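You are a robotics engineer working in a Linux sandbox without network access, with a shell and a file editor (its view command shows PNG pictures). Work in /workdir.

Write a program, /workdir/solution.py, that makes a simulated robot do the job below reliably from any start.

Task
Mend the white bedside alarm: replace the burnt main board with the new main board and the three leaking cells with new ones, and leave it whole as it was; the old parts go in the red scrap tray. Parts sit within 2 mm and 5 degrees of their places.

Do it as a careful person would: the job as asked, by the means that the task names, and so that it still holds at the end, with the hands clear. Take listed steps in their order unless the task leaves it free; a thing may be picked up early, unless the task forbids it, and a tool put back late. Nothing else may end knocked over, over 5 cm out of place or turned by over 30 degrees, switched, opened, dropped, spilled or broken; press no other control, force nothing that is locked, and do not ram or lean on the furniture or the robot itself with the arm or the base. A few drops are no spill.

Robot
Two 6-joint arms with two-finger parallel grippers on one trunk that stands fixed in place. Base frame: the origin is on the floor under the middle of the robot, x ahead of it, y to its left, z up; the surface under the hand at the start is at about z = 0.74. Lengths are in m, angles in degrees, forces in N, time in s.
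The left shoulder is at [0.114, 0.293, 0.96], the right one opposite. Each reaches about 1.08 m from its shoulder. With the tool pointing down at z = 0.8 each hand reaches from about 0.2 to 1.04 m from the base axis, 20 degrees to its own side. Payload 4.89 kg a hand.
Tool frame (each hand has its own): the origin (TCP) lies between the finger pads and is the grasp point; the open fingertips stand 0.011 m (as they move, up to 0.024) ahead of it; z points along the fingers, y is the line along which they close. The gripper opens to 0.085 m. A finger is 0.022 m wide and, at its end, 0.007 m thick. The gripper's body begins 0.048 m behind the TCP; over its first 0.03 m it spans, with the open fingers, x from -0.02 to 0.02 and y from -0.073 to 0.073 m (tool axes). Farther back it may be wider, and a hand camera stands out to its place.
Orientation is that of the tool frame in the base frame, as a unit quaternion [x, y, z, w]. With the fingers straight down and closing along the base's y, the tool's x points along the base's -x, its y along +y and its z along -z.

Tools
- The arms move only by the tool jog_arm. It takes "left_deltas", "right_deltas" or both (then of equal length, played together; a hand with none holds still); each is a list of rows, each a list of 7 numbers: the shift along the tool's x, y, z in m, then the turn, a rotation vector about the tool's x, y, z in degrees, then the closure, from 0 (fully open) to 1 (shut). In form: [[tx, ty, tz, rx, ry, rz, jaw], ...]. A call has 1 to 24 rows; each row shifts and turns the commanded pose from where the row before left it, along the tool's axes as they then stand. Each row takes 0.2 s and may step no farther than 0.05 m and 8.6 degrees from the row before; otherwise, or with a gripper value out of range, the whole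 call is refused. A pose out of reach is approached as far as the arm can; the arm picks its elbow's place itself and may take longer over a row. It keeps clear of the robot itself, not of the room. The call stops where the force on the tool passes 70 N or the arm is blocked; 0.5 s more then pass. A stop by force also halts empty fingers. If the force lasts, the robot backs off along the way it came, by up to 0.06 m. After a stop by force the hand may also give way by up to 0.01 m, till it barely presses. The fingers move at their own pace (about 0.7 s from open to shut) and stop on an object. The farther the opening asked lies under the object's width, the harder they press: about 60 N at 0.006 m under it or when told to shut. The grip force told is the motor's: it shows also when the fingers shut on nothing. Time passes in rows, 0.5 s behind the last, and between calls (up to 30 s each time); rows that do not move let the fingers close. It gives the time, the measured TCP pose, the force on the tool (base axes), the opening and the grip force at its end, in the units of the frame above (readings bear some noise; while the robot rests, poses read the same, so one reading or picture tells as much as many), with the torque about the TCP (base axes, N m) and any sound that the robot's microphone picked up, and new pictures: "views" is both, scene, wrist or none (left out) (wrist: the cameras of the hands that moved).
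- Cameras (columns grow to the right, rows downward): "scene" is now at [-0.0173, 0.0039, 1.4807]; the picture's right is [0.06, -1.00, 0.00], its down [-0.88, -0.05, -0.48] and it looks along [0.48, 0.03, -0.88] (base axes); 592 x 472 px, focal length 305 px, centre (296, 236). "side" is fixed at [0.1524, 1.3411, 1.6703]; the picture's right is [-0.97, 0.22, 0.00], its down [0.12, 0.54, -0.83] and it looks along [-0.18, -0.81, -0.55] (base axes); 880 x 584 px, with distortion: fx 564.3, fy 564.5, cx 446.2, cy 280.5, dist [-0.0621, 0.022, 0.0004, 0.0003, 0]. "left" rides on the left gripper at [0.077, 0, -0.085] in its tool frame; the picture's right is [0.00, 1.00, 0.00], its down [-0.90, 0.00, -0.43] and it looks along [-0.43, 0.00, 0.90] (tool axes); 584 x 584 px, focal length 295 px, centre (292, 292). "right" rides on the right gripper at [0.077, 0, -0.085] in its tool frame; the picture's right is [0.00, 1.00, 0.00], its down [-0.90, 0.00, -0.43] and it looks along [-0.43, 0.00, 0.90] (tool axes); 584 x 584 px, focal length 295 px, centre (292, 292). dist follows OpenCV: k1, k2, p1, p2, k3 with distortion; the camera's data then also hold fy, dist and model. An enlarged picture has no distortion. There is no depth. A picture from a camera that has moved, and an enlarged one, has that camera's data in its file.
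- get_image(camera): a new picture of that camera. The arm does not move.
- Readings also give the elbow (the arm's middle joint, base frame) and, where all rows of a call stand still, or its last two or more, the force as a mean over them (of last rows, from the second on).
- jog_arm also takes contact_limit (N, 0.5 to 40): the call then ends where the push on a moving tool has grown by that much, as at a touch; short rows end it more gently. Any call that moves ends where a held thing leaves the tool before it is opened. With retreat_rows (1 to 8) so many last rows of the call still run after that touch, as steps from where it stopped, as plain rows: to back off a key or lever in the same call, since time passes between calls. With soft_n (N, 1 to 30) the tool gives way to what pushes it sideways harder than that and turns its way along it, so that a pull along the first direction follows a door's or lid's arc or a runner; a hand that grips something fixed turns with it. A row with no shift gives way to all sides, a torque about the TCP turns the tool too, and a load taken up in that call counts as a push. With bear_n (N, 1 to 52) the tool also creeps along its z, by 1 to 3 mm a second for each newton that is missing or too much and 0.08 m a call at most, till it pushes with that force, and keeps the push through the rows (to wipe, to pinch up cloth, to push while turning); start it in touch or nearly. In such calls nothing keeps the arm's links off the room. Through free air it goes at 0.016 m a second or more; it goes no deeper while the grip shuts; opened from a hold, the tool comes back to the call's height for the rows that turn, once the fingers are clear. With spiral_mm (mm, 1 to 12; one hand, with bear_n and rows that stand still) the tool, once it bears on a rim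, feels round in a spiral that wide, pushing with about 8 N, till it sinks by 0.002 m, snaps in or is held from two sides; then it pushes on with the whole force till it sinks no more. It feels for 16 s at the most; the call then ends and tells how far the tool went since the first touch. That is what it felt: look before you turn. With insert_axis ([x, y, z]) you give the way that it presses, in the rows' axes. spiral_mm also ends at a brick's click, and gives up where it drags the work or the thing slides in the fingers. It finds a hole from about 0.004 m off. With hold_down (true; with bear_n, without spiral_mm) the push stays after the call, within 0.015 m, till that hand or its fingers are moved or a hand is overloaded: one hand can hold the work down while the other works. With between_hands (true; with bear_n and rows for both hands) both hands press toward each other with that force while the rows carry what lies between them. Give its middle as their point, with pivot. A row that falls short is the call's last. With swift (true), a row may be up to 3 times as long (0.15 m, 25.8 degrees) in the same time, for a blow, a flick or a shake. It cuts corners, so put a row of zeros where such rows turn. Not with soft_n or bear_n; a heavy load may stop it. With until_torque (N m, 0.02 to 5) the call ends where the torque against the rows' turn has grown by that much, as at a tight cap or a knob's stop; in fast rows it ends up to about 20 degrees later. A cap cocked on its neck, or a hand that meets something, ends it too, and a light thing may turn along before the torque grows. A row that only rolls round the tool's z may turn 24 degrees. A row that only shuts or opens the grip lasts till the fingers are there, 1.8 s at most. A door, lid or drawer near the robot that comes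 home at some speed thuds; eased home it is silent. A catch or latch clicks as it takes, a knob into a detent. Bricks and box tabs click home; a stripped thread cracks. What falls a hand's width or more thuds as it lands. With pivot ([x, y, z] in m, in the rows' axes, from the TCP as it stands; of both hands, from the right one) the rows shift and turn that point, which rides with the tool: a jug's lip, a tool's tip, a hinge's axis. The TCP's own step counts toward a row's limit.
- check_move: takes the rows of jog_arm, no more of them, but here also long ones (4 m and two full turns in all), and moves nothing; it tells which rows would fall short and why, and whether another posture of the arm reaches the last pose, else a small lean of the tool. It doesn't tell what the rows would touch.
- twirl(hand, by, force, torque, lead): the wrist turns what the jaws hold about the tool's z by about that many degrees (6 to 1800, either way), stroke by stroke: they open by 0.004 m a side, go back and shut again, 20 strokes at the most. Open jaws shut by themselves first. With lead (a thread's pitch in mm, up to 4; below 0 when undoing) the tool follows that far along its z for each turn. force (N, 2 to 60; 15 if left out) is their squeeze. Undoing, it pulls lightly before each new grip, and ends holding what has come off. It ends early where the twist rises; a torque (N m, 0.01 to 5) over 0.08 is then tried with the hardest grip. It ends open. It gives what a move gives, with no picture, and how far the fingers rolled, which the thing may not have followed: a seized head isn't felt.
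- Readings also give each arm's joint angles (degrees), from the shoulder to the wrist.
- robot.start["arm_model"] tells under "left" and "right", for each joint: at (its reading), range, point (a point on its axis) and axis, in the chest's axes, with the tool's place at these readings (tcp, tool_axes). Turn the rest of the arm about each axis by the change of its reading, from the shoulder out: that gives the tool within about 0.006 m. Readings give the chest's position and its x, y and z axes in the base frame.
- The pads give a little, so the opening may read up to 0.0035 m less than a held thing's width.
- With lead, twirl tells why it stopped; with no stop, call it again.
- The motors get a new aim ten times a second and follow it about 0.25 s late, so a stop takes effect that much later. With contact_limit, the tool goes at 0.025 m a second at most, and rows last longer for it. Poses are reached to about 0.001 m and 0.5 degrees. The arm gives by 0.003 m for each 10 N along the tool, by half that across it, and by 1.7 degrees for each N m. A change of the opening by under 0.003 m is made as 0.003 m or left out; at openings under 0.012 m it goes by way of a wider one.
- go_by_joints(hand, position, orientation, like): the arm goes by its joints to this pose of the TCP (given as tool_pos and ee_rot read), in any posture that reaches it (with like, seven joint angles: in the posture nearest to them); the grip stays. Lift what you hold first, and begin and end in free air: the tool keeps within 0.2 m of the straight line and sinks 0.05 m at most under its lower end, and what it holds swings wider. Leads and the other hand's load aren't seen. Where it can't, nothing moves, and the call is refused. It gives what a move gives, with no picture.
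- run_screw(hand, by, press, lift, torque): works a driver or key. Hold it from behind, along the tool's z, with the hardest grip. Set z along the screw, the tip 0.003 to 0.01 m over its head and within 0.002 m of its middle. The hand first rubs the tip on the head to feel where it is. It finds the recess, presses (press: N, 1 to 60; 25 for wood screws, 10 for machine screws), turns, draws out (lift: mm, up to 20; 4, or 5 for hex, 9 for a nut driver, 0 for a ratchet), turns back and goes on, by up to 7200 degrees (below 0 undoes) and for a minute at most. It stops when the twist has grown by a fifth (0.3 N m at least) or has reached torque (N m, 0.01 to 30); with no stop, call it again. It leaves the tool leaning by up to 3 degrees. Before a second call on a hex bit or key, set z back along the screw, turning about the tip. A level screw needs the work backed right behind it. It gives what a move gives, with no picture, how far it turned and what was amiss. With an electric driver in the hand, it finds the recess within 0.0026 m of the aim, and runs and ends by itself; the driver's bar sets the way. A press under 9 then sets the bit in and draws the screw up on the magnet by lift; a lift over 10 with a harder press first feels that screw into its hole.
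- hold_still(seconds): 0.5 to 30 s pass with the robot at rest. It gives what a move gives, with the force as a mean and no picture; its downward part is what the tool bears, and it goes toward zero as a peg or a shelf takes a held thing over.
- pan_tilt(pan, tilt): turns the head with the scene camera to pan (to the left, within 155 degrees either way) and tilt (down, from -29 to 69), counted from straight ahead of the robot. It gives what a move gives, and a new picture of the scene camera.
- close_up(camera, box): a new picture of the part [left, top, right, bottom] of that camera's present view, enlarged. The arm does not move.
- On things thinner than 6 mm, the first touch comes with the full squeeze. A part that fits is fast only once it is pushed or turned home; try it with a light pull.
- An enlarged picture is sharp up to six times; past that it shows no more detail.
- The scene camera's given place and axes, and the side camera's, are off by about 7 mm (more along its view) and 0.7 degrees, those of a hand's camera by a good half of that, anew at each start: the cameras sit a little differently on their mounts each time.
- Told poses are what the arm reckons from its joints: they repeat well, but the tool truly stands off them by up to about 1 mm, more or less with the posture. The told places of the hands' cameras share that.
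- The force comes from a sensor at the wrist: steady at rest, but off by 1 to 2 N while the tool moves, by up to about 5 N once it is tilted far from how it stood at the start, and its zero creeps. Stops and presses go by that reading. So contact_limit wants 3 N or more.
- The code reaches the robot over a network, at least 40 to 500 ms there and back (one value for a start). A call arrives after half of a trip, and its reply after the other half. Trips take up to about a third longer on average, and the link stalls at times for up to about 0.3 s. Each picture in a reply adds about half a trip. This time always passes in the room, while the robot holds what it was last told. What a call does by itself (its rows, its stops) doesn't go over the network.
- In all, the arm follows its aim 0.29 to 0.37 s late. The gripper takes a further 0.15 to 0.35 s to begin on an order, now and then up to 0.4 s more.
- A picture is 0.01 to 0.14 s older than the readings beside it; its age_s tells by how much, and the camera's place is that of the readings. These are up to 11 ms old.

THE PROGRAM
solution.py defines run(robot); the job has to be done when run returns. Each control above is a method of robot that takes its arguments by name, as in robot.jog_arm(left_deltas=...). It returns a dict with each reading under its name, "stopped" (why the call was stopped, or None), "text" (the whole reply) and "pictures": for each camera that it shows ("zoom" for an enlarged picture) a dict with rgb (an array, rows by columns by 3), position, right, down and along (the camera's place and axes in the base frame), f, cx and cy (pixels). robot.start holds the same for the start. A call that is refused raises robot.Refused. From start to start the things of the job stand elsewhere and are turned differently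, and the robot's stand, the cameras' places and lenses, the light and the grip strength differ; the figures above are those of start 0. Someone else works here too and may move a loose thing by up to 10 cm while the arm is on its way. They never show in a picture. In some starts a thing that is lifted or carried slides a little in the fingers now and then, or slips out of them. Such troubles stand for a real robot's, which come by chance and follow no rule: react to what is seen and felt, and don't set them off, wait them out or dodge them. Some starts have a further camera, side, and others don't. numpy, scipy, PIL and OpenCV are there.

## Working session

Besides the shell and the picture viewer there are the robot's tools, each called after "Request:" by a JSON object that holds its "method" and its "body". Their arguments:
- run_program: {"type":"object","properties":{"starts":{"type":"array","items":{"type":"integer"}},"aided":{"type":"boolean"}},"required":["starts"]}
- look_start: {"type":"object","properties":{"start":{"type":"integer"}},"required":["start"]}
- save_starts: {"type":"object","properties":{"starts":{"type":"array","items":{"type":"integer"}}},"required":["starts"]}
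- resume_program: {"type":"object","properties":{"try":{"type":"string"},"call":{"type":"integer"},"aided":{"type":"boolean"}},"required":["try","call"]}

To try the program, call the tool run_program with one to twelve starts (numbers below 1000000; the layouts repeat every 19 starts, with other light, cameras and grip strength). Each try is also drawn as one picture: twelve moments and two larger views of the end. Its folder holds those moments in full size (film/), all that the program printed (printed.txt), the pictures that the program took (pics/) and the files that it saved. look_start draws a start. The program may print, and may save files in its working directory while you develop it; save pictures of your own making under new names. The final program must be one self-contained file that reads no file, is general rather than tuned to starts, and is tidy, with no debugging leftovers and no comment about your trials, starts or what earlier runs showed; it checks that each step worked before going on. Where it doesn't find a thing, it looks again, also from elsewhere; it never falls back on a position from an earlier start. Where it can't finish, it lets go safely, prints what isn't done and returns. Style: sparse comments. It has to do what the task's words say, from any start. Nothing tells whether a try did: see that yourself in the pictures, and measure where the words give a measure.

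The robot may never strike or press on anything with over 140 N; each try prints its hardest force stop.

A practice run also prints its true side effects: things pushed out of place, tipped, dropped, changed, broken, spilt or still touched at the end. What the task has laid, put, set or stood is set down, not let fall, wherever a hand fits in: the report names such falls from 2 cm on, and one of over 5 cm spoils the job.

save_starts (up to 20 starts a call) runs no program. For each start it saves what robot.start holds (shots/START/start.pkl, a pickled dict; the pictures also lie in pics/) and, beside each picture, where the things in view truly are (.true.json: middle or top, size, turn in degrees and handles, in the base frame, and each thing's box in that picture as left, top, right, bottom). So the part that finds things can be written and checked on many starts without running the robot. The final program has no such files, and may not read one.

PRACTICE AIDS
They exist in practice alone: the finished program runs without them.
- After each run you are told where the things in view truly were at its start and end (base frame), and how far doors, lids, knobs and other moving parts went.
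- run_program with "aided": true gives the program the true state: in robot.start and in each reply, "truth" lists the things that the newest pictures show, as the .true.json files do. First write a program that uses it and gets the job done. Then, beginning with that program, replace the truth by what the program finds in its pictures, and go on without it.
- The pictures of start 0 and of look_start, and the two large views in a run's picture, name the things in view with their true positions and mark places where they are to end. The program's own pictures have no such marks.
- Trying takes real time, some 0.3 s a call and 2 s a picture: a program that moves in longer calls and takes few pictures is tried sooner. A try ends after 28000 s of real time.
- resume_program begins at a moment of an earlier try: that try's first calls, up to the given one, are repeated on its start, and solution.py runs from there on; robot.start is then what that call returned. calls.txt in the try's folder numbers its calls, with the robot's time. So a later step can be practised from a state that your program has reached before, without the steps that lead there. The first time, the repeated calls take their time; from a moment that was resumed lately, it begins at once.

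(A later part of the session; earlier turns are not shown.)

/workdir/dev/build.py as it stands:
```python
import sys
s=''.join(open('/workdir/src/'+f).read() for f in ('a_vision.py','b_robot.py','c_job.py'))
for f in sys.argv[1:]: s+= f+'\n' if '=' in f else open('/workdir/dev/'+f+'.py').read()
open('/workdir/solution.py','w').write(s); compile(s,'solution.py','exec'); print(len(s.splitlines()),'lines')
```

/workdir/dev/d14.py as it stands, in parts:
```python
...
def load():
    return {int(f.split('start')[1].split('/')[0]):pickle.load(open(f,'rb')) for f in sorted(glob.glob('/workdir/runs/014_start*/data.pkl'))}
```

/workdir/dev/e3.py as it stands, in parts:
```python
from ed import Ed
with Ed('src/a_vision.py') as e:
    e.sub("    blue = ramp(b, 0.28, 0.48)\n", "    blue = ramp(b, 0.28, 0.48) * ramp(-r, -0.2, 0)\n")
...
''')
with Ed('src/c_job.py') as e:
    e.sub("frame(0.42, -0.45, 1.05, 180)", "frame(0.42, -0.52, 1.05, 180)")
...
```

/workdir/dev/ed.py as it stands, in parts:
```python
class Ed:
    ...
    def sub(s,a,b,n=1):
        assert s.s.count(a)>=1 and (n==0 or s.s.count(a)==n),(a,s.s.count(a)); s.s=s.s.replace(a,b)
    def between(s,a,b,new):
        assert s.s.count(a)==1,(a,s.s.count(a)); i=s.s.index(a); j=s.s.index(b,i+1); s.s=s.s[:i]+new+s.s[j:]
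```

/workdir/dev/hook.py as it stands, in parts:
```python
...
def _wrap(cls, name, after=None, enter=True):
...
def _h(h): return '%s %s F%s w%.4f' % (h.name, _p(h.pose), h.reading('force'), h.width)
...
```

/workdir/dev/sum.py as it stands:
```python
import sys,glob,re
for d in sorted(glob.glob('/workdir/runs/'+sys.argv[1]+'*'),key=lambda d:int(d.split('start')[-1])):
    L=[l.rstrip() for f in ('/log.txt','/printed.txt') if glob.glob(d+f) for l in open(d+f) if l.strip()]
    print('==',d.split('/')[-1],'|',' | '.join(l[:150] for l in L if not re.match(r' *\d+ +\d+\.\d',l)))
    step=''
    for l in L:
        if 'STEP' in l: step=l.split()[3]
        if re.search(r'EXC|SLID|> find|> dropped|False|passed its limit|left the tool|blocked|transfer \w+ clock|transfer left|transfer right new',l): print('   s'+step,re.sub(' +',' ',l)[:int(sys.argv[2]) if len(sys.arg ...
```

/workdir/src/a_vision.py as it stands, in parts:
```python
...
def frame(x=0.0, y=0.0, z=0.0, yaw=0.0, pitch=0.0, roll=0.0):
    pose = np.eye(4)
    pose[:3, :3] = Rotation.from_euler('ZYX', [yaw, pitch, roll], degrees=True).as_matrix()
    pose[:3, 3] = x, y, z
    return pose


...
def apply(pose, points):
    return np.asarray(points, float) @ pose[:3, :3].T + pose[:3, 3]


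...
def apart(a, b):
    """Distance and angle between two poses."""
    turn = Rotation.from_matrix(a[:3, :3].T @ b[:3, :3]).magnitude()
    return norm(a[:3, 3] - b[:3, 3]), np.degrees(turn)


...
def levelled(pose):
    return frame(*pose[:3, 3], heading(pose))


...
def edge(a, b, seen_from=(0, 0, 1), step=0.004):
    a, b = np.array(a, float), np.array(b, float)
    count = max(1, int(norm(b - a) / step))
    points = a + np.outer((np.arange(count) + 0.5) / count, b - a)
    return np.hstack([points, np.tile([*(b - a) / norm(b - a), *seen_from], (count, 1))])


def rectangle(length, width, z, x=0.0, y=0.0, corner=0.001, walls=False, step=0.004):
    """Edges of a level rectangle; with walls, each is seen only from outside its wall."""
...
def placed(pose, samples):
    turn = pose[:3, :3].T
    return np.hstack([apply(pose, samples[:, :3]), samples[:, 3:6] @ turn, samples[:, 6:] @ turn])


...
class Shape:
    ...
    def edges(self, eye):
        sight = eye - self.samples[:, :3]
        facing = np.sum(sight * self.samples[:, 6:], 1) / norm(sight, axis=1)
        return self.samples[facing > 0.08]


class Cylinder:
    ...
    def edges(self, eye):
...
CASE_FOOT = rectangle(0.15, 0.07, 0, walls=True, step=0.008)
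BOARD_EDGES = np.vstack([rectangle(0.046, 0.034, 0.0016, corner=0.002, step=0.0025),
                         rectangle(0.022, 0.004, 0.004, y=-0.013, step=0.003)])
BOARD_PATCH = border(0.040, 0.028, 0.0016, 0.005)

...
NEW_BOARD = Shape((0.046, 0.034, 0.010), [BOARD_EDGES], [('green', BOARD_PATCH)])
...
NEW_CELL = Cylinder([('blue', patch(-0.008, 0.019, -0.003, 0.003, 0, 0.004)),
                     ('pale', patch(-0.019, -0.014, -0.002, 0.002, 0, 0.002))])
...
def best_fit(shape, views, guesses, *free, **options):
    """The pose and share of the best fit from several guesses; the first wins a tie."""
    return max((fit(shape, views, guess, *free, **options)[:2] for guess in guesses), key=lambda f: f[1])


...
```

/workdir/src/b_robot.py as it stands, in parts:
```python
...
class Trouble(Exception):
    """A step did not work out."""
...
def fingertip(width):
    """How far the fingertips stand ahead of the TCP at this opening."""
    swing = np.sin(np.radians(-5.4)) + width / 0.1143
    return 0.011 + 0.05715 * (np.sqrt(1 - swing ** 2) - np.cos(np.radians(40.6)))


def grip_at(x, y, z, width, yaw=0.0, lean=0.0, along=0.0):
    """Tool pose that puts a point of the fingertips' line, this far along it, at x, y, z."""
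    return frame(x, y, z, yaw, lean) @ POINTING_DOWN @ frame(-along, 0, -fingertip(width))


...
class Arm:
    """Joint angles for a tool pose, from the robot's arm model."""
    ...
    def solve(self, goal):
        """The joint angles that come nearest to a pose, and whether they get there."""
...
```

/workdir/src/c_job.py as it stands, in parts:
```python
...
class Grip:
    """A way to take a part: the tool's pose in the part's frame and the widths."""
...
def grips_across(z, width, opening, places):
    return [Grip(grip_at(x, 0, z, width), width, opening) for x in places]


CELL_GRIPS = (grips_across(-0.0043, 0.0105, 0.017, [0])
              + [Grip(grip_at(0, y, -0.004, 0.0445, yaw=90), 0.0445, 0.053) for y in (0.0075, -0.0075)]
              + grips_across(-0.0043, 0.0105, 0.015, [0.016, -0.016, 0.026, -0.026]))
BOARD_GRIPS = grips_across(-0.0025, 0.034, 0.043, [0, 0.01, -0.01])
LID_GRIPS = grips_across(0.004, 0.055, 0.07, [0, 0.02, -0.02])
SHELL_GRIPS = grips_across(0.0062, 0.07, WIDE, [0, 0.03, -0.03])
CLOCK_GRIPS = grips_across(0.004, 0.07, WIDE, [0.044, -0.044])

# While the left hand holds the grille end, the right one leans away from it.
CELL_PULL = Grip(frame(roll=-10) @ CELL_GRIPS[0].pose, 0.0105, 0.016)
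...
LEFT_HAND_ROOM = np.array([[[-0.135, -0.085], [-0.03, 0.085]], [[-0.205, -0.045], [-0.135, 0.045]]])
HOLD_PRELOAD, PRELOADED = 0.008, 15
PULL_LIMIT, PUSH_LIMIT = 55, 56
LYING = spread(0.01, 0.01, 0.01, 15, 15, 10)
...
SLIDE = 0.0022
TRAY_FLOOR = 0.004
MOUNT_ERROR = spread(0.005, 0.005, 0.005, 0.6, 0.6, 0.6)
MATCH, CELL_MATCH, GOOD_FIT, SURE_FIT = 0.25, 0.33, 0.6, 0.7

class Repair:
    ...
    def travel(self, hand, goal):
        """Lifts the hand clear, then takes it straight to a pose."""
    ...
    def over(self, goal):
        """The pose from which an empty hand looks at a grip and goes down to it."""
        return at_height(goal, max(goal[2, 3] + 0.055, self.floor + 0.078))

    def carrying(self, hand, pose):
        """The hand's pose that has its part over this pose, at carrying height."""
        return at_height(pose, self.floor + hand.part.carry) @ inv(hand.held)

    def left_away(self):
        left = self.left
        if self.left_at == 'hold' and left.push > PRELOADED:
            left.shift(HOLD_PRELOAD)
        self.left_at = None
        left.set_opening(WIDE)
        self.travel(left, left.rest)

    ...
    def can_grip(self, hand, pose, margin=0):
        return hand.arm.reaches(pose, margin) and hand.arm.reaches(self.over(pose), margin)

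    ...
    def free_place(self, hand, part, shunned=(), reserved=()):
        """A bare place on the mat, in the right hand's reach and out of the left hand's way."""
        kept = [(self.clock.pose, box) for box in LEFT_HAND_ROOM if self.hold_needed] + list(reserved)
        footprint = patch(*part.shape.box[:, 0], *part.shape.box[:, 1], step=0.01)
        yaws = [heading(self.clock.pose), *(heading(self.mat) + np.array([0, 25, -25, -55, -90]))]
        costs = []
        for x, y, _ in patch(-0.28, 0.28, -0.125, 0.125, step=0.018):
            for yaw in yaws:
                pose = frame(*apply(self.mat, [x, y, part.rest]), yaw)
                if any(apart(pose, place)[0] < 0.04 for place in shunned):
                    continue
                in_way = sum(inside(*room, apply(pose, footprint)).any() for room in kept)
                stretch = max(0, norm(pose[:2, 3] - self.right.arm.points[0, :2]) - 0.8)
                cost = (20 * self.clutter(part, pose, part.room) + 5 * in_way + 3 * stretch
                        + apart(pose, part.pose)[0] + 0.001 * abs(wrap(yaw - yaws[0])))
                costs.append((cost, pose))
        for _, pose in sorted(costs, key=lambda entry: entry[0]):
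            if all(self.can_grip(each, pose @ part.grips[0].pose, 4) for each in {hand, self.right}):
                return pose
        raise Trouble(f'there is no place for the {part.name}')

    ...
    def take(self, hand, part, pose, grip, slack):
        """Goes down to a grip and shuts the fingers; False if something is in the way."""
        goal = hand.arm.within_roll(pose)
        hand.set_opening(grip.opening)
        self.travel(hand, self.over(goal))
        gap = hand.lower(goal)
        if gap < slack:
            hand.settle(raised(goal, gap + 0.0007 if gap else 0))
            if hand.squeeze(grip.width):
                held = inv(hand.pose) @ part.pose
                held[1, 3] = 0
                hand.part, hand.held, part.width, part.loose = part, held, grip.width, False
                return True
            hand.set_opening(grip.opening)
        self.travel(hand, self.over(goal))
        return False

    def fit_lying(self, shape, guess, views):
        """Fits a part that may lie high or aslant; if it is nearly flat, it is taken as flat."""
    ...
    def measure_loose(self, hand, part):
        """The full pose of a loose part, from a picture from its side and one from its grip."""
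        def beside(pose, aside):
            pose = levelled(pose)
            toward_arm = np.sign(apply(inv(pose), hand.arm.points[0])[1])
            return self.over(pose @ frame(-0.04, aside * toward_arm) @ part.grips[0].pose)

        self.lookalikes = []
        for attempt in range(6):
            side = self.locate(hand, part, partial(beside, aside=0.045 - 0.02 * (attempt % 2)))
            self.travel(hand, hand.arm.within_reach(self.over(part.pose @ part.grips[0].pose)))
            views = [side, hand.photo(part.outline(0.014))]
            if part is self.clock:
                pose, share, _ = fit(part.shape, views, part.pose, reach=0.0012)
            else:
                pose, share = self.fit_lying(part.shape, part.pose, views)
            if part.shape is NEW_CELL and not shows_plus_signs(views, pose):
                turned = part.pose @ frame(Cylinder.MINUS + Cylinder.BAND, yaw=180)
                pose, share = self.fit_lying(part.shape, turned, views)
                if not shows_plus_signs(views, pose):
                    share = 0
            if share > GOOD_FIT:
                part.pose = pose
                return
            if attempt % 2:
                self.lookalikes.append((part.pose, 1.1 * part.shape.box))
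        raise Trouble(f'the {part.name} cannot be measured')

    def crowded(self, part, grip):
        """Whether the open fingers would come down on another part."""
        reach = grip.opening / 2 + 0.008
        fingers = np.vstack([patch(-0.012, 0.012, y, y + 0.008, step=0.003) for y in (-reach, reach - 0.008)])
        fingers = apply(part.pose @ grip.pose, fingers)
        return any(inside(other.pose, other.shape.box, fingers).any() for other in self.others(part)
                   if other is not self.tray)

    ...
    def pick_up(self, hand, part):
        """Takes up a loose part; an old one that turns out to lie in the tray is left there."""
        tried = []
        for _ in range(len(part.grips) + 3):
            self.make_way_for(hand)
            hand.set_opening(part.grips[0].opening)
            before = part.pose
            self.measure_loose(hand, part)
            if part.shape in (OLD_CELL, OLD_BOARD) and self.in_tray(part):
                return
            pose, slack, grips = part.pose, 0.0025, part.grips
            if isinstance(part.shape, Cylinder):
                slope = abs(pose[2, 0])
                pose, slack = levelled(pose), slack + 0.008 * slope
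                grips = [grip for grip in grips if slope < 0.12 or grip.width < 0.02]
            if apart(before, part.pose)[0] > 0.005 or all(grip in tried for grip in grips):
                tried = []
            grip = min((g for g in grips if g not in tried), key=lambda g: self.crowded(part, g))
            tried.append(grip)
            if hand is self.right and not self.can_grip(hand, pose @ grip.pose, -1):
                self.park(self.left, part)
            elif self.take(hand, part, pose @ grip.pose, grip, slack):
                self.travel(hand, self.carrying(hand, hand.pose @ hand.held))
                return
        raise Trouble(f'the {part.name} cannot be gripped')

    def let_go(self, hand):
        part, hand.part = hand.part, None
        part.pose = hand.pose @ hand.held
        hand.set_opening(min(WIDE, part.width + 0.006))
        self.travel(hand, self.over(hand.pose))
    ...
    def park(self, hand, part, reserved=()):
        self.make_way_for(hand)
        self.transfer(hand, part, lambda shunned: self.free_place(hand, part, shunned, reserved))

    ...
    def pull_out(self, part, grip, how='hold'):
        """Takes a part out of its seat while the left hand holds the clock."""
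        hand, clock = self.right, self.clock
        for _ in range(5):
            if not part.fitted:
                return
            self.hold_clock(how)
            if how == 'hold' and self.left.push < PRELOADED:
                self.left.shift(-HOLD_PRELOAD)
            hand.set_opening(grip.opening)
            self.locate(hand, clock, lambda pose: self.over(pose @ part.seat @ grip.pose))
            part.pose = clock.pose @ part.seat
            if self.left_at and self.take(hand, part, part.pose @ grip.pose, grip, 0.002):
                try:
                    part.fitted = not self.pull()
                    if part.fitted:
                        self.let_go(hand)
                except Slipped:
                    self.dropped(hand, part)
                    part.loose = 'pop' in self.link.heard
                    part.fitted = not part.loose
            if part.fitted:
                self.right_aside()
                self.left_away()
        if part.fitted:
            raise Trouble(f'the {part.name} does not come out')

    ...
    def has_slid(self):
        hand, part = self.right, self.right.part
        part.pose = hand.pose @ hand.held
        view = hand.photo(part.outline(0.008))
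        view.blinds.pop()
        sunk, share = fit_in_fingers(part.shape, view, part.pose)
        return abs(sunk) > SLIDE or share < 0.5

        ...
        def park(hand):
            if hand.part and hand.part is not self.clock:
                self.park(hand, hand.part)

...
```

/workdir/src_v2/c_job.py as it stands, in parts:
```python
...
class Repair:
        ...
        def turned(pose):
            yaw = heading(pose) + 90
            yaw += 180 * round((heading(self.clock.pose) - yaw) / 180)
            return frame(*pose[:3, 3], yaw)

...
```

```bash
cd /workdir && cat dev/ed.py && cat > dev/e4.py <<'E'
from ed import Ed
with Ed('src/a_vision.py') as e:
    e.sub("""BOARD_EDGES = np.vstack([rectangle(0.046, 0.034, 0.0016, corner=0.002, step=0.0025),
                         rectangle(0.022, 0.004, 0.004, y=-0.013, step=0.003)])
""","""BUZZER = frame(0.002, 0.002, 0.0105)
BOARD_EDGES = np.vstack(
    [rectangle(0.046, 0.034, 0.0016, corner=0.002, step=0.0025),
     rectangle(0.046, 0.034, 0, corner=0.002, walls=True),
     rectangle(0.022, 0.004, 0.004, y=-0.013, step=0.003)]
    + [placed(BUZZER @ frame(yaw=yaw), edge((0.006, -0.001, 0), (0.006, 0.001, 0)))
       for yaw in range(0, 360, 20)])
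""")
with Ed('src/c_job.py') as e:
    e.sub("""              + grips_across(-0.0043, 0.0105, 0.015, [0.016, -0.016, 0.026, -0.026]))
BOARD_GRIPS = grips_across(-0.0025, 0.034, 0.043, [0, 0.01, -0.01])
""","""              + grips_across(-0.0043, 0.0105, 0.015, [0.016, -0.016, 0.026, -0.026])
              + [Grip(frame(yaw=yaw) @ grip_at(0.006 * s, 0, -0.0043, width, lean=20 * s, along=0.011 * s),
                      width, width + 0.007) for yaw, width in ((0, 0.0105), (90, 0.0445)) for s in (1, -1)])
BOARD_GRIPS = grips_across(-0.0025, 0.034, 0.043, [0, 0.01, -0.01])
# A board that lies flat is too thin to be taken by its edges.
BUZZER_GRIPS = [Grip(BUZZER @ grip_at(x, 0, -0.0055, 0.012), 0.012, 0.019) for x in (-0.003, -0.007)]
""")
    e.sub("held[1, 3] = 0\n","held[1, 3] = inv(grip.pose)[1, 3]\n")
    e.sub("""            toward_arm = np.sign(apply(inv(pose), hand.arm.points[0])[1])
            return self.over(pose @ frame(-0.04, aside * toward_arm) @ part.grips[0].pose)
""","""            inward = 1 if apply(inv(pose), WORK_AREA)[1] > 0 else -1
            return self.over(pose @ frame(-0.04, aside * inward) @ part.grips[0].pose)
""")
    e.sub("TRAY_FLOOR = 0.004\n","TRAY_FLOOR = 0.004\nWORK_AREA = 0.5, 0, 0.75\n")
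    e.sub("""            if part.shape is NEW_CELL and not""","""            if part.shape is NEW_BOARD:
                pose, share = best_fit(part.shape, views, [pose, pose @ frame(yaw=180)], LYING, reach=0.001)
            if part.shape is NEW_CELL and not""")
    e.between("            pose, slack, grips = part.pose, 0.0025, part.grips\n","        raise Trouble(f'the {part.name} cannot be gripped')","""            pose, slack, grips = part.pose, 0.0025, part.grips
            if grips is CELL_GRIPS:
                slope = abs(pose[2, 0])
                pose, slack = levelled(pose), slack + 0.008 * slope
                grips = [grip for grip in grips if slope < 0.12 or grip.width < 0.02]
            elif grips is BOARD_GRIPS and pose[2, 3] < self.floor + 0.005:
                grips = BUZZER_GRIPS
            in_reach = [grip for grip in grips if self.can_grip(hand, pose @ grip.pose, -1)]
            if hand is self.right and not in_reach:
                self.park(self.left, part)
                continue
            grips = in_reach or grips
            if apart(before, part.pose)[0] > 0.005 or all(grip in tried for grip in grips):
                tried = []
            grip = min((g for g in grips if g not in tried), key=lambda g: self.crowded(part, g))
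            tried.append(grip)
            if self.take(hand, part, pose @ grip.pose, grip, slack):
                self.travel(hand, self.carrying(hand, hand.pose @ hand.held))
                return
""")
    e.sub("""            if all(self.can_grip(each, pose @ part.grips[0].pose, 4) for each in {hand, self.right}):
                return pose
""","""            grip = inv(hand.held) if hand.part is part else part.grips[0].pose
            if self.can_grip(hand, pose @ grip, 4) and self.can_grip(self.right, pose @ part.grips[0].pose, 4):
                return pose
""")
    e.sub("return abs(sunk) > SLIDE or share < 0.5","return sunk > SLIDE or share < 0.4")
    e.sub("if self.left_at == 'hold' and left.push > PRELOADED:","if self.left_at and left.push > PRELOADED:")
    e.sub("if how == 'hold' and self.left.push < PRELOADED:","if self.left.push < PRELOADED:")
    e.sub("HOLD_PRELOAD, PRELOADED = 0.008, 15","HOLD_PRELOAD, PRELOADED = 0.008, 12")
E
cd dev && python3 e4.py && cd .. && sed -n '/def grip_at/,/^class Link/p' src/b_robot.py && cat > dev/t23.py <<'E'
from lib import *
exec(open('/workdir/src/a_vision.py').read()+open('/workdir/src/b_robot.py').read()+open('/workdir/src/c_job.py').read())
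for g in CELL_GRIPS[-4:]+BUZZER_GRIPS:
    t=fingertip(g.width); print((apply(g.pose,[[-.011,0,t],[.011,0,t],[0,0,-0.3]])*1e3).round(1).tolist(), inv(g.pose)[1,3].round(4))
S=pickle.load(open('/workdir/shots/7/start.pkl','rb')); A=Arm(S,'right')
for x,y in ((0.268,-0.253),(0.24,-0.3),(0.24,-0.4),(0.3,-0.4)):
    print(x,y,[int(min(A.solve(frame(x,y,0.745,yaw)@g.pose)[0][2] for g in CELL_GRIPS)) for yaw in range(0,180,20)], int(A.solve(frame(x,y,0.745,0)@CELL_GRIPS[0].pose)[0][2]),[int(min(A.solve(frame(x,y,0.8,yaw)@g.pose)[0][2] for g in CELL_GRIPS)) for yaw in range(0,180,20)])
E
cd dev && python3 t23.py
```

```text
class Ed:
    def __init__(s,f): s.f='/workdir/'+f; s.s=open(s.f).read()
    def __enter__(s): return s
    def __exit__(s,t,*a):
        if t is None: open(s.f,'w').write(s.s)
    def sub(s,a,b,n=1):
        assert s.s.count(a)>=1 and (n==0 or s.s.count(a)==n),(a,s.s.count(a)); s.s=s.s.replace(a,b)
    def between(s,a,b,new):
        assert s.s.count(a)==1,(a,s.s.count(a)); i=s.s.index(a); j=s.s.index(b,i+1); s.s=s.s[:i]+new+s.s[j:]
def grip_at(x, y, z, width, yaw=0.0, lean=0.0, along=0.0):
    """Tool pose that puts a point of the fingertips' line, this far along it, at x, y, z."""
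    return frame(x, y, z, yaw, lean) @ POINTING_DOWN @ frame(-along, 0, -fingertip(width))


class Link:
[[-14.7, 0.0, 3.2], [6.0, 0.0, -4.3], [106.7, 0.0, 304.6]] 0.0
[[-6.0, 0.0, -4.3], [14.7, 0.0, 3.2], [-106.7, 0.0, 304.6]] 0.0
[[-0.0, -14.7, 3.2], [0.0, 6.0, -4.3], [-0.0, 105.9, 302.2]] 0.0
[[-0.0, -6.0, -4.3], [0.0, 14.7, 3.2], [-0.0, -105.9, 302.2]] 0.0
[[-12.0, 2.0, 5.0], [10.0, 2.0, 5.0], [-1.0, 2.0, 329.8]] 0.002
[[-16.0, 2.0, 5.0], [6.0, 2.0, 5.0], [-5.0, 2.0, 329.8]] 0.002
0.268 -0.253 [147, 146, -179, 146, 149, 147, -179, 146, 148] 160 [144, 143, 142, 143, 146, 144, 143, 143, 145]
0.24 -0.3 [-179, -168, -165, 155, 156, -174, -166, -168, -179] 169 [150, 149, 150, 151, 152, 150, 150, 150, 153]
0.24 -0.4 [-162, -179, -179, -164, -164, -169, -179, -172, -162] 174 [154, 155, 157, 155, 154, 155, 156, 156, 154]
0.3 -0.4 [-179, -179, 152, -179, 150, -179, 151, 152, 150] 165 [146, 147, 149, 148, 146, 146, 148, 148, 147]
```

```bash
cd /workdir && cat > dev/x6.py <<'E'
_hs = Repair.has_slid
_once = [1]
def _h2(self):
    r = _hs(self)
    return bool(_once and _once.pop()) or r
Repair.has_slid = _h2
E
grep STEP runs/026_start7/log.txt runs/026_start8/log.txt | cut -c1-80; python3 dev/build.py hook x6 "RESUME='/workdir/runs/026_start7/ck07.pkl'"
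```

```text
runs/026_start7/log.txt:   0    0.0  STEP 0 find the parts
runs/026_start7/log.txt:  40   92.3  STEP 1 take off the lid
runs/026_start7/log.txt:  61  150.8  STEP 2 scrap old cell 1
runs/026_start7/log.txt:  84  207.4  STEP 3 scrap old cell 2
runs/026_start7/log.txt:  98  241.7  STEP 4 scrap old cell 3
runs/026_start7/log.txt: 115  280.2  STEP 5 take off the back shell
runs/026_start7/log.txt: 142  346.8  STEP 6 scrap the burnt board
runs/026_start7/log.txt: 163  396.8  STEP 7 fit the new board
runs/026_start7/log.txt: 259  578.6  STEP 7 fit the new board
runs/026_start7/log.txt: 334  716.5  STEP 7 fit the new board
runs/026_start7/log.txt: 377  793.8  STEP 8 fit the back shell
runs/026_start7/log.txt: 402  835.6  STEP 9 fit new cell 1
runs/026_start8/log.txt:   0    0.0  STEP 0 find the parts
runs/026_start8/log.txt:  40   94.2  STEP 1 take off the lid
runs/026_start8/log.txt:  75  180.4  STEP 2 scrap old cell 1
runs/026_start8/log.txt:  97  235.4  STEP 3 scrap old cell 2
runs/026_start8/log.txt: 114  275.0  STEP 4 scrap old cell 3
runs/026_start8/log.txt: 131  315.0  STEP 5 take off the back shell
runs/026_start8/log.txt: 156  380.7  STEP 6 scrap the burnt board
runs/026_start8/log.txt: 179  434.5  STEP 7 fit the new board
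runs/026_start8/log.txt: 266  602.6  STEP 7 fit the new board
runs/026_start8/log.txt: 318  700.4  STEP 7 fit the new board
1590 lines
```

Request:
{"method": "resume_program", "body": {"try": "026_start7", "call": 163, "aided": true}}

```text
start 7: the program ran to its end; ended at 842 s after 234 calls; force stops 0; side effects: none; picture: runs/027_start7/film.png
truly, at the start (base frame, m): clock front case middle [0.463, 0.172, 0.759], turned -72.0 degrees; new main board middle [0.34, -0.017, 0.764], turned -90.0 degrees; clock back shell middle [0.462, 0.171, 0.775], turned -72.0 degrees; new cell middle [0.245, -0.086, 0.745], turned 1.0 degrees; new cell middle [0.25, -0.037, 0.754], turned 102.0 degrees; new cell middle [0.268, -0.254, 0.745], turned -174.0 degrees; battery bay lid middle [0.466, 0.158, 0.785], turned -72.0 degrees; red scrap tray top [0.496, -0.037, 0.755], turned -86.0 degrees; scrap tray middle [0.496, -0.037, 0.764], turned -86.0 degrees; teal t-shirt middle [0.594, 0.637, 0.776], its own corners (two of the hem, then the upper outer ends) [[0.539, 0.592, 0.741], [0.576, 0.708, 0.741], [0.517, 0.637, 0.744], [0.618, 0.557, 0.741]], the middle of its top edge [0.553, 0.557, 0.762], 14% lying open; project board middle [0.415, 0.123, 0.75], turned -90.0 degrees; leaflet middle [0.791, 0.172, 0.873], turned -100.0 degrees; banana plug middle [0.454, 0.748, 0.746], turned 180.0 degrees; banana plug middle [0.416, 0.748, 0.746], turned 180.0 degrees
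truly, at the end (base frame, m): clock front case middle [0.465, 0.183, 0.759], turned -71.0 degrees; new main board middle [0.456, 0.203, 0.767], turned -72.0 degrees; clock back shell middle [0.463, 0.182, 0.775], turned -72.0 degrees; new cell middle [0.46, 0.192, 0.784], turned -71.0 degrees; new cell middle [0.468, 0.169, 0.784], turned -71.0 degrees; new cell middle [0.475, 0.146, 0.784], turned -71.0 degrees; battery bay lid middle [0.468, 0.169, 0.785], turned -72.0 degrees; burnt main board middle [0.499, -0.08, 0.76], turned 3.0 degrees; leaking cell middle [0.497, -0.033, 0.76], turned 93.0 degrees; leaking cell middle [0.491, -0.01, 0.76], turned 94.0 degrees; leaking cell middle [0.492, 0.017, 0.76], turned 94.0 degrees; red scrap tray top [0.496, -0.037, 0.755], turned -86.0 degrees; banana plug middle [0.416, -0.502, 0.746], turned 0.0 degrees; banana plug middle [0.454, -0.502, 0.746], turned 0.0 degrees; banana plug middle [0.374, -0.502, 0.746], turned 0.0 degrees; banana plug middle [0.336, -0.502, 0.746], turned 0.0 degrees
mended
calls 397 t 841.7
```

```bash
cd /workdir; ls runs | tail -3; python3 dev/sum.py 027 170; grep -E "held|squeeze|press_home|measure_loose" runs/027_start7/log.txt | cut -c1-170
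```

```text
026_start7
026_start8
027_start7
== 027_start7 | mended | calls 397 t 841.7
   s7  177 425.8 > transfer right new board
   s9  246 550.2 = held_squarely False [3.6 0.1 -2.2 y-0.1]
   s9  246 550.2 > transfer right new cell 1
   s10  286 628.4 = held_squarely False [8.9 -0.6 0.9 y0.6]
   s10  286 628.4 > transfer right new cell 2
   s11  340 735.0 = held_squarely False [0.1 7.6 1.9 y-90.0]
   s11  340 735.0 > transfer right new cell 3
 171  414.6    = measure_loose (0.3401 -0.0176 0.7593 y-89.9 p0.7)
 173  421.3    = squeeze True right (0.3401 -0.0184 0.7808 y-89.7 p0.5) F[-0.9, -0.7, 3.1] w0.0339
 174  423.1   = held_squarely True [0.5 -0.1 -0.5 y-0.2]
 177  425.8    held sunk 0.3 0.86 at (0.4562 0.1991 0.7870 y-71.5 p0.2) ~ new main board [0.456, 0.199, 0.792] -71.0 1
 187  445.2    = measure_loose (0.5411 0.2112 0.7514 y-70.6 p0.9)
 192  456.6    = squeeze True right (0.5424 0.2118 0.7809 y-70.9 p0.8) F[0.2, 0.1, -0.4] w0.0121
 193  458.6   = held_squarely True [-0.6 -2.2 -8.5 y0.2]
 196  460.5    held sunk 0.2 0.84 at (0.4561 0.2012 0.7870 y-70.8 p0.1) ~ new main board [0.456, 0.201, 0.792] -71.0 1
 204  475.3   = press_home True off [0.1 0.5 0.8]
 212  487.0    = measure_loose (0.3453 0.1404 0.7512 y-71.1 p-0.0)
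 214  493.7    = squeeze True right (0.3458 0.1408 0.7739 y-71.2 p-0.3) F[0.6, -0.5, 0.9] w0.0698
 215  495.6   = held_squarely True [-0.2 0.0 0.0 y0.1]
 219  500.4    held sunk -0.9 0.55 at (0.4627 0.1806 0.7863 y-71.2 p-0.1) ~ clock back shell [0.462, 0.18, 0.8] -71.0 0
 231  520.1   = press_home True off [ 0.4  0.2 -0.1]
 240  536.4    = measure_loose (0.2685 -0.2530 0.7450 y95.6 p-0.0)
 245  548.0    = squeeze True right (0.2681 -0.2494 0.7677 y95.7 p19.9) F[-0.3, 1.0, 0.4] w0.0101
 246  550.2   = held_squarely False [3.6 0.1 -2.2 y-0.1]
 257  572.8    = measure_loose (0.2912 0.0374 0.7559 y-71.0 p-0.0)
 261  582.4    = squeeze True right (0.2916 0.0377 0.7766 y-71.2 p-0.1) F[-0.2, -0.2, -0.3] w0.0101
 262  584.4   = held_squarely True [-0.1 0.1 -0.2 y0.2]
 265  588.3    held sunk 0.2 0.83 at (0.4749 0.1448 0.7991 y-161.6 p-0.1) ~ new cell [0.475, 0.145, 0.799] -72.0 0
 270  597.6   = press_home True off [ 0.8 -0.2  0.3]
 278  611.7    = measure_loose (0.2493 -0.0362 0.7538 y15.7 p-24.1)
 284  624.8    = squeeze True right (0.2495 -0.0366 0.7753 y15.9 p-0.4) F[0.0, 0.1, 7.5] w0.0105
 286  628.4   = held_squarely False [8.9 -0.6 0.9 y0.6]
 296  648.1    = measure_loose (0.2895 0.0352 0.7561 y-64.8 p-0.0)
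 300  657.6    = squeeze True right (0.2897 0.0350 0.7763 y-64.8 p-0.2) F[0.1, 0.4, 0.0] w0.0101
 301  659.5   = held_squarely True [0.3 0.0 0.2 y0.0]
 304  663.5    held sunk -0.2 0.80 at (0.4667 0.1684 0.8005 y-161.7 p0.1) ~ new cell [0.467, 0.169, 0.8] -72.0 1
 310  674.4   = press_home True off [0.7 0.2 1.2]
 318  686.1    = measure_loose (0.2453 -0.0861 0.7450 y-87.8 p-0.0)
 324  696.9    = measure_loose (0.2453 -0.0863 0.7449 y-88.4 p-0.0)
 334  718.6    = measure_loose (0.2454 -0.0858 0.7450 y-88.5 p-0.0)
 339  732.9    = squeeze True right (0.2378 -0.0860 0.7636 y1.5 p0.5) F[0.1, 0.3, 0.6] w0.0445
 340  735.0   = held_squarely False [0.1 7.6 1.9 y-90.0]
 350  754.8    = measure_loose (0.2929 0.0372 0.7561 y-65.2 p-0.0)
 355  765.9    = squeeze True right (0.2932 0.0367 0.7764 y-64.9 p0.6) F[0.7, 0.4, 0.1] w0.0101
 356  767.9   = held_squarely True [0.6 -0.0 0.2 y-0.3]
 359  771.9    held sunk 1.0 0.90 at (0.4603 0.1913 0.8003 y-161.8 p-0.0) ~ new cell [0.46, 0.191, 0.8] -71.0 0
 365  782.8   = press_home True off [ 0.3 -0.1  1.1]
 373  795.7    = measure_loose (0.3272 0.3163 0.7509 y-71.6 p-0.0)
 376  803.6    = squeeze True right (0.3274 0.3166 0.7754 y-71.4 p-0.1) F[0.7, -0.1, 0.3] w0.0554
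 377  805.5   = held_squarely True [-0.2 0.1 -0.2 y-0.1]
 381  810.7    held sunk 1.8 0.61 at (0.4692 0.1688 0.7950 y-71.5 p0.0) ~ battery bay lid [0.469, 0.169, 0.803] -72.0 0
 388  822.3   = press_home True off [0.5 0.9 0.2]
```

```bash
cd /workdir && cat > dev/e5.py <<'E'
from ed import Ed
with Ed('src/c_job.py') as e:
    e.sub("""                pose, share = best_fit(part.shape, views, [pose, pose @ frame(yaw=180)], LYING, reach=0.001)
""","""                turned = self.fit_lying(part.shape, part.pose @ frame(yaw=180), views)
                if turned[1] > share:
                    pose, share = turned
""")
E
(cd dev && python3 e5.py); cat > dev/x7.py <<'E'
_wrap(Repair, 'pull', lambda s, r: '%s %s | %s' % (r, _h(s.left), _h(s.right)))
E
python3 dev/build.py hook x7 "RESUME='/workdir/runs/026_start8/ck05.pkl'" LAST=6
```

```text
1588 lines
```

Request:
{"method": "resume_program", "body": {"try": "026_start8", "call": 131, "aided": true}}

```text
start 8: the program ran to its end; ended at 454 s after 55 calls; force stops 0; side effects: none; picture: runs/028_start8/film.png
truly, at the start (base frame, m): clock front case middle [0.414, 0.115, 0.759], turned -67.0 degrees; new main board middle [0.39, -0.067, 0.764], turned -90.0 degrees; clock back shell middle [0.412, 0.114, 0.775], turned -67.0 degrees; new cell middle [0.525, 0.053, 0.756], turned -104.0 degrees; new cell middle [0.529, -0.018, 0.756], turned -97.0 degrees; new cell middle [0.365, -0.291, 0.745], turned -80.0 degrees; battery bay lid middle [0.418, 0.101, 0.785], turned -67.0 degrees; red scrap tray top [0.54, -0.132, 0.755], turned -90.0 degrees; scrap tray middle [0.54, -0.132, 0.764], turned -90.0 degrees; teal t-shirt middle [0.644, 0.587, 0.776], its own corners (two of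 the hem, then the upper outer ends) [[0.589, 0.542, 0.741], [0.626, 0.658, 0.741], [0.567, 0.587, 0.744], [0.668, 0.507, 0.741]], the middle of its top edge [0.603, 0.507, 0.762], 14% lying open; leaflet middle [0.796, -0.017, 0.873], turned -106.0 degrees; project board middle [0.465, 0.073, 0.75], turned -90.0 degrees; banana plug middle [0.504, 0.698, 0.746], turned 180.0 degrees; banana plug middle [0.466, 0.698, 0.746], turned 180.0 degrees; banana plug middle [0.424, 0.698, 0.746], turned 180.0 degrees
truly, at the end (base frame, m): clock front case middle [0.414, 0.12, 0.759], turned -82.0 degrees; new main board middle [0.39, -0.067, 0.764], turned -90.0 degrees; clock back shell middle [0.531, 0.161, 0.765], turned -88.0 degrees; new cell middle [0.525, 0.053, 0.756], turned -104.0 degrees; new cell middle [0.529, -0.018, 0.756], turned -97.0 degrees; new cell middle [0.365, -0.291, 0.745], turned -80.0 degrees; battery bay lid middle [0.476, 0.3, 0.758], turned -83.0 degrees; burnt main board middle [0.54, -0.088, 0.76], turned 1.0 degrees; leaking cell middle [0.54, -0.141, 0.76], turned 90.0 degrees; leaking cell middle [0.541, -0.164, 0.76], turned 90.0 degrees; leaking cell middle [0.542, -0.19, 0.76], turned 91.0 degrees; red scrap tray top [0.54, -0.132, 0.755], turned -90.0 degrees; banana plug middle [0.424, -0.552, 0.746], turned 0.0 degrees; banana plug middle [0.386, -0.552, 0.746], turned 0.0 degrees; banana plug middle [0.466, -0.552, 0.746], turned 0.0 degrees; jack plug middle [0.344, -0.553, 0.746], turned 0.0 degrees
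NOT DONE
calls 186 t 453.9
```

```bash
cd /workdir; awk '$1<=176' runs/028_start8/log.txt | cut -c1-230
```

```text
 131  315.0  STEP 5 take off the back shell
 131  315.0  > pull_out back shell pinch
 131  315.0   > hold_clock pinch
 138  333.8     search OPEN_BAY r 0.015 (0.4137 0.1158 0.7507 y-82.3 p0.0) 0.92
 138  333.8     fit OPEN_BAY (0.4136 0.1161 0.7507 y-82.2 p-0.0) 1.00/1.00 ~ clock front case [0.416, 0.117, 0.759] -82.0 0
 138  333.8    = spot left clock True
 140  341.0    = lower gap 0.0 side [-0.5 -0.4] left (0.4009 0.2047 0.7716 y97.6 p23.9) F[0.6, -0.7, -0.2] w0.0853
 140  341.0    = settle off [-0.5 -0.4  0.4] 0.24
 141  342.8    = squeeze True left (0.4009 0.2048 0.7719 y97.6 p23.8) F[0.0, 0.2, 1.1] w0.0699
 142  344.3   = shift -8.0 z0.7714 F[-3.3, -1.2, 23.5]
 145  350.0    search OPEN_BAY r 0.015 (0.4144 0.1169 0.7507 y-82.2 p0.0) 0.47
 145  350.0    fit OPEN_BAY (0.4142 0.1169 0.7507 y-82.2 p-0.0) 1.00/0.52 ~ clock front case [0.416, 0.117, 0.759] -82.0 0
 145  350.0   = spot right clock True
 146  355.2   = lower gap 0.0 side [ 1.  -1.2] right (0.4074 0.1725 0.7870 y-82.2 p26.9) F[0.7, -0.1, 0.2] w0.0847
 147  356.8   = settle off [-0.4  0.   0. ] 0.12
 148  358.5   = squeeze True right (0.4064 0.1736 0.7873 y-82.1 p27.0) F[1.7, 0.6, 0.6] w0.0699
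 148  358.5   > pull
 149  361.3    ! ['heard: pop'] 
 149  361.3   = pull True left (0.4013 0.2053 0.7704 y97.7 p23.6) F[-4.8, 1.4, 23.1] w0.0699 | right (0.4059 0.1742 0.8051 y-82.1 p27.0) F[0.5, 0.1, -1.0] w0.0699
 150  362.9  = shift 8.0 z0.7713 F[0.3, -1.6, -0.1]
 153  370.8  > transfer right back shell
 153  370.8   = free_place (0.5312 0.1615 0.7507 y-88.8 p0.0)
 156  379.8    !  stopped in row 12 (right hand): TOUCH
 156  379.8   = lower gap 12.7 side [ 0.  -0.7] right (0.5300 0.2180 0.7780 y-88.2 p26.8) F[0.7, -0.2, 0.0] w0.0699
 159  385.0  STEP 6 scrap the burnt board
 159  385.0  > pull_out burnt board
 159  385.0   > hold_clock hold
 162  394.1     search CASE r 0.015 (0.4118 0.1161 0.7507 y-82.2 p0.0) 0.84
 162  394.1     fit CASE (0.4121 0.1164 0.7507 y-81.9 p-0.0) 1.00/1.00 ~ clock front case [0.415, 0.116, 0.759] -82.0 0
 162  394.1    = spot left clock True
 164  401.0    = lower gap 0.0 side [-0.1 -0.6] left (0.4026 0.1824 0.7739 y-81.6 p-60.0) F[0.7, -1.6, 0.0] w0.0853
 165  402.6    = settle off [-0.3 -0.5 -0. ] 0.17
 166  404.1    = squeeze True left (0.4023 0.1826 0.7722 y-82.6 p-59.9) F[0.9, -2.0, 2.5] w0.0699
 167  405.8   = shift -8.0 z0.7716 F[-0.8, -6.4, 29.2]
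 170  410.9    search CASE r 0.015 (0.4121 0.1180 0.7507 y-82.7 p0.0) 0.67
 170  410.9    fit CASE (0.4122 0.1175 0.7507 y-82.3 p-0.0) 0.77/0.49 ~ clock front case [0.414, 0.118, 0.759] -82.0 0
 170  410.9   = spot right clock True
 171  416.7   = lower gap 0.0 side [ 0.2 -0.4] right (0.4104 0.1314 0.7832 y-82.1 p12.1) F[0.1, -0.1, 0.7] w0.0420
 171  416.7   = settle off [ 0.2 -0.4  0.4] 0.25
 172  418.4   = squeeze True right (0.4109 0.1315 0.7833 y-82.1 p12.1) F[0.3, 2.5, 0.2] w0.0339
 172  418.4   > pull
 173  421.2    ! ['heard: pop'] 
 173  421.2   = pull True left (0.4026 0.1845 0.7687 y-81.8 p-60.3) F[-2.2, 7.3, 23.1] w0.0699 | right (0.4108 0.1311 0.8008 y-82.1 p12.1) F[0.2, -0.2, -0.2] w0.0339
 173  421.2  > transfer right burnt board
 176  426.3    search TRAY r 0.015 (0.5407 -0.1336 0.7510 y90.0 p-0.0) 0.47
 176  426.3   = spot right scrap tray True
```

```bash
cd /workdir && cat dev/x7.py >> dev/hook.py
python3 dev/build.py hook
```

```text
1586 lines
```

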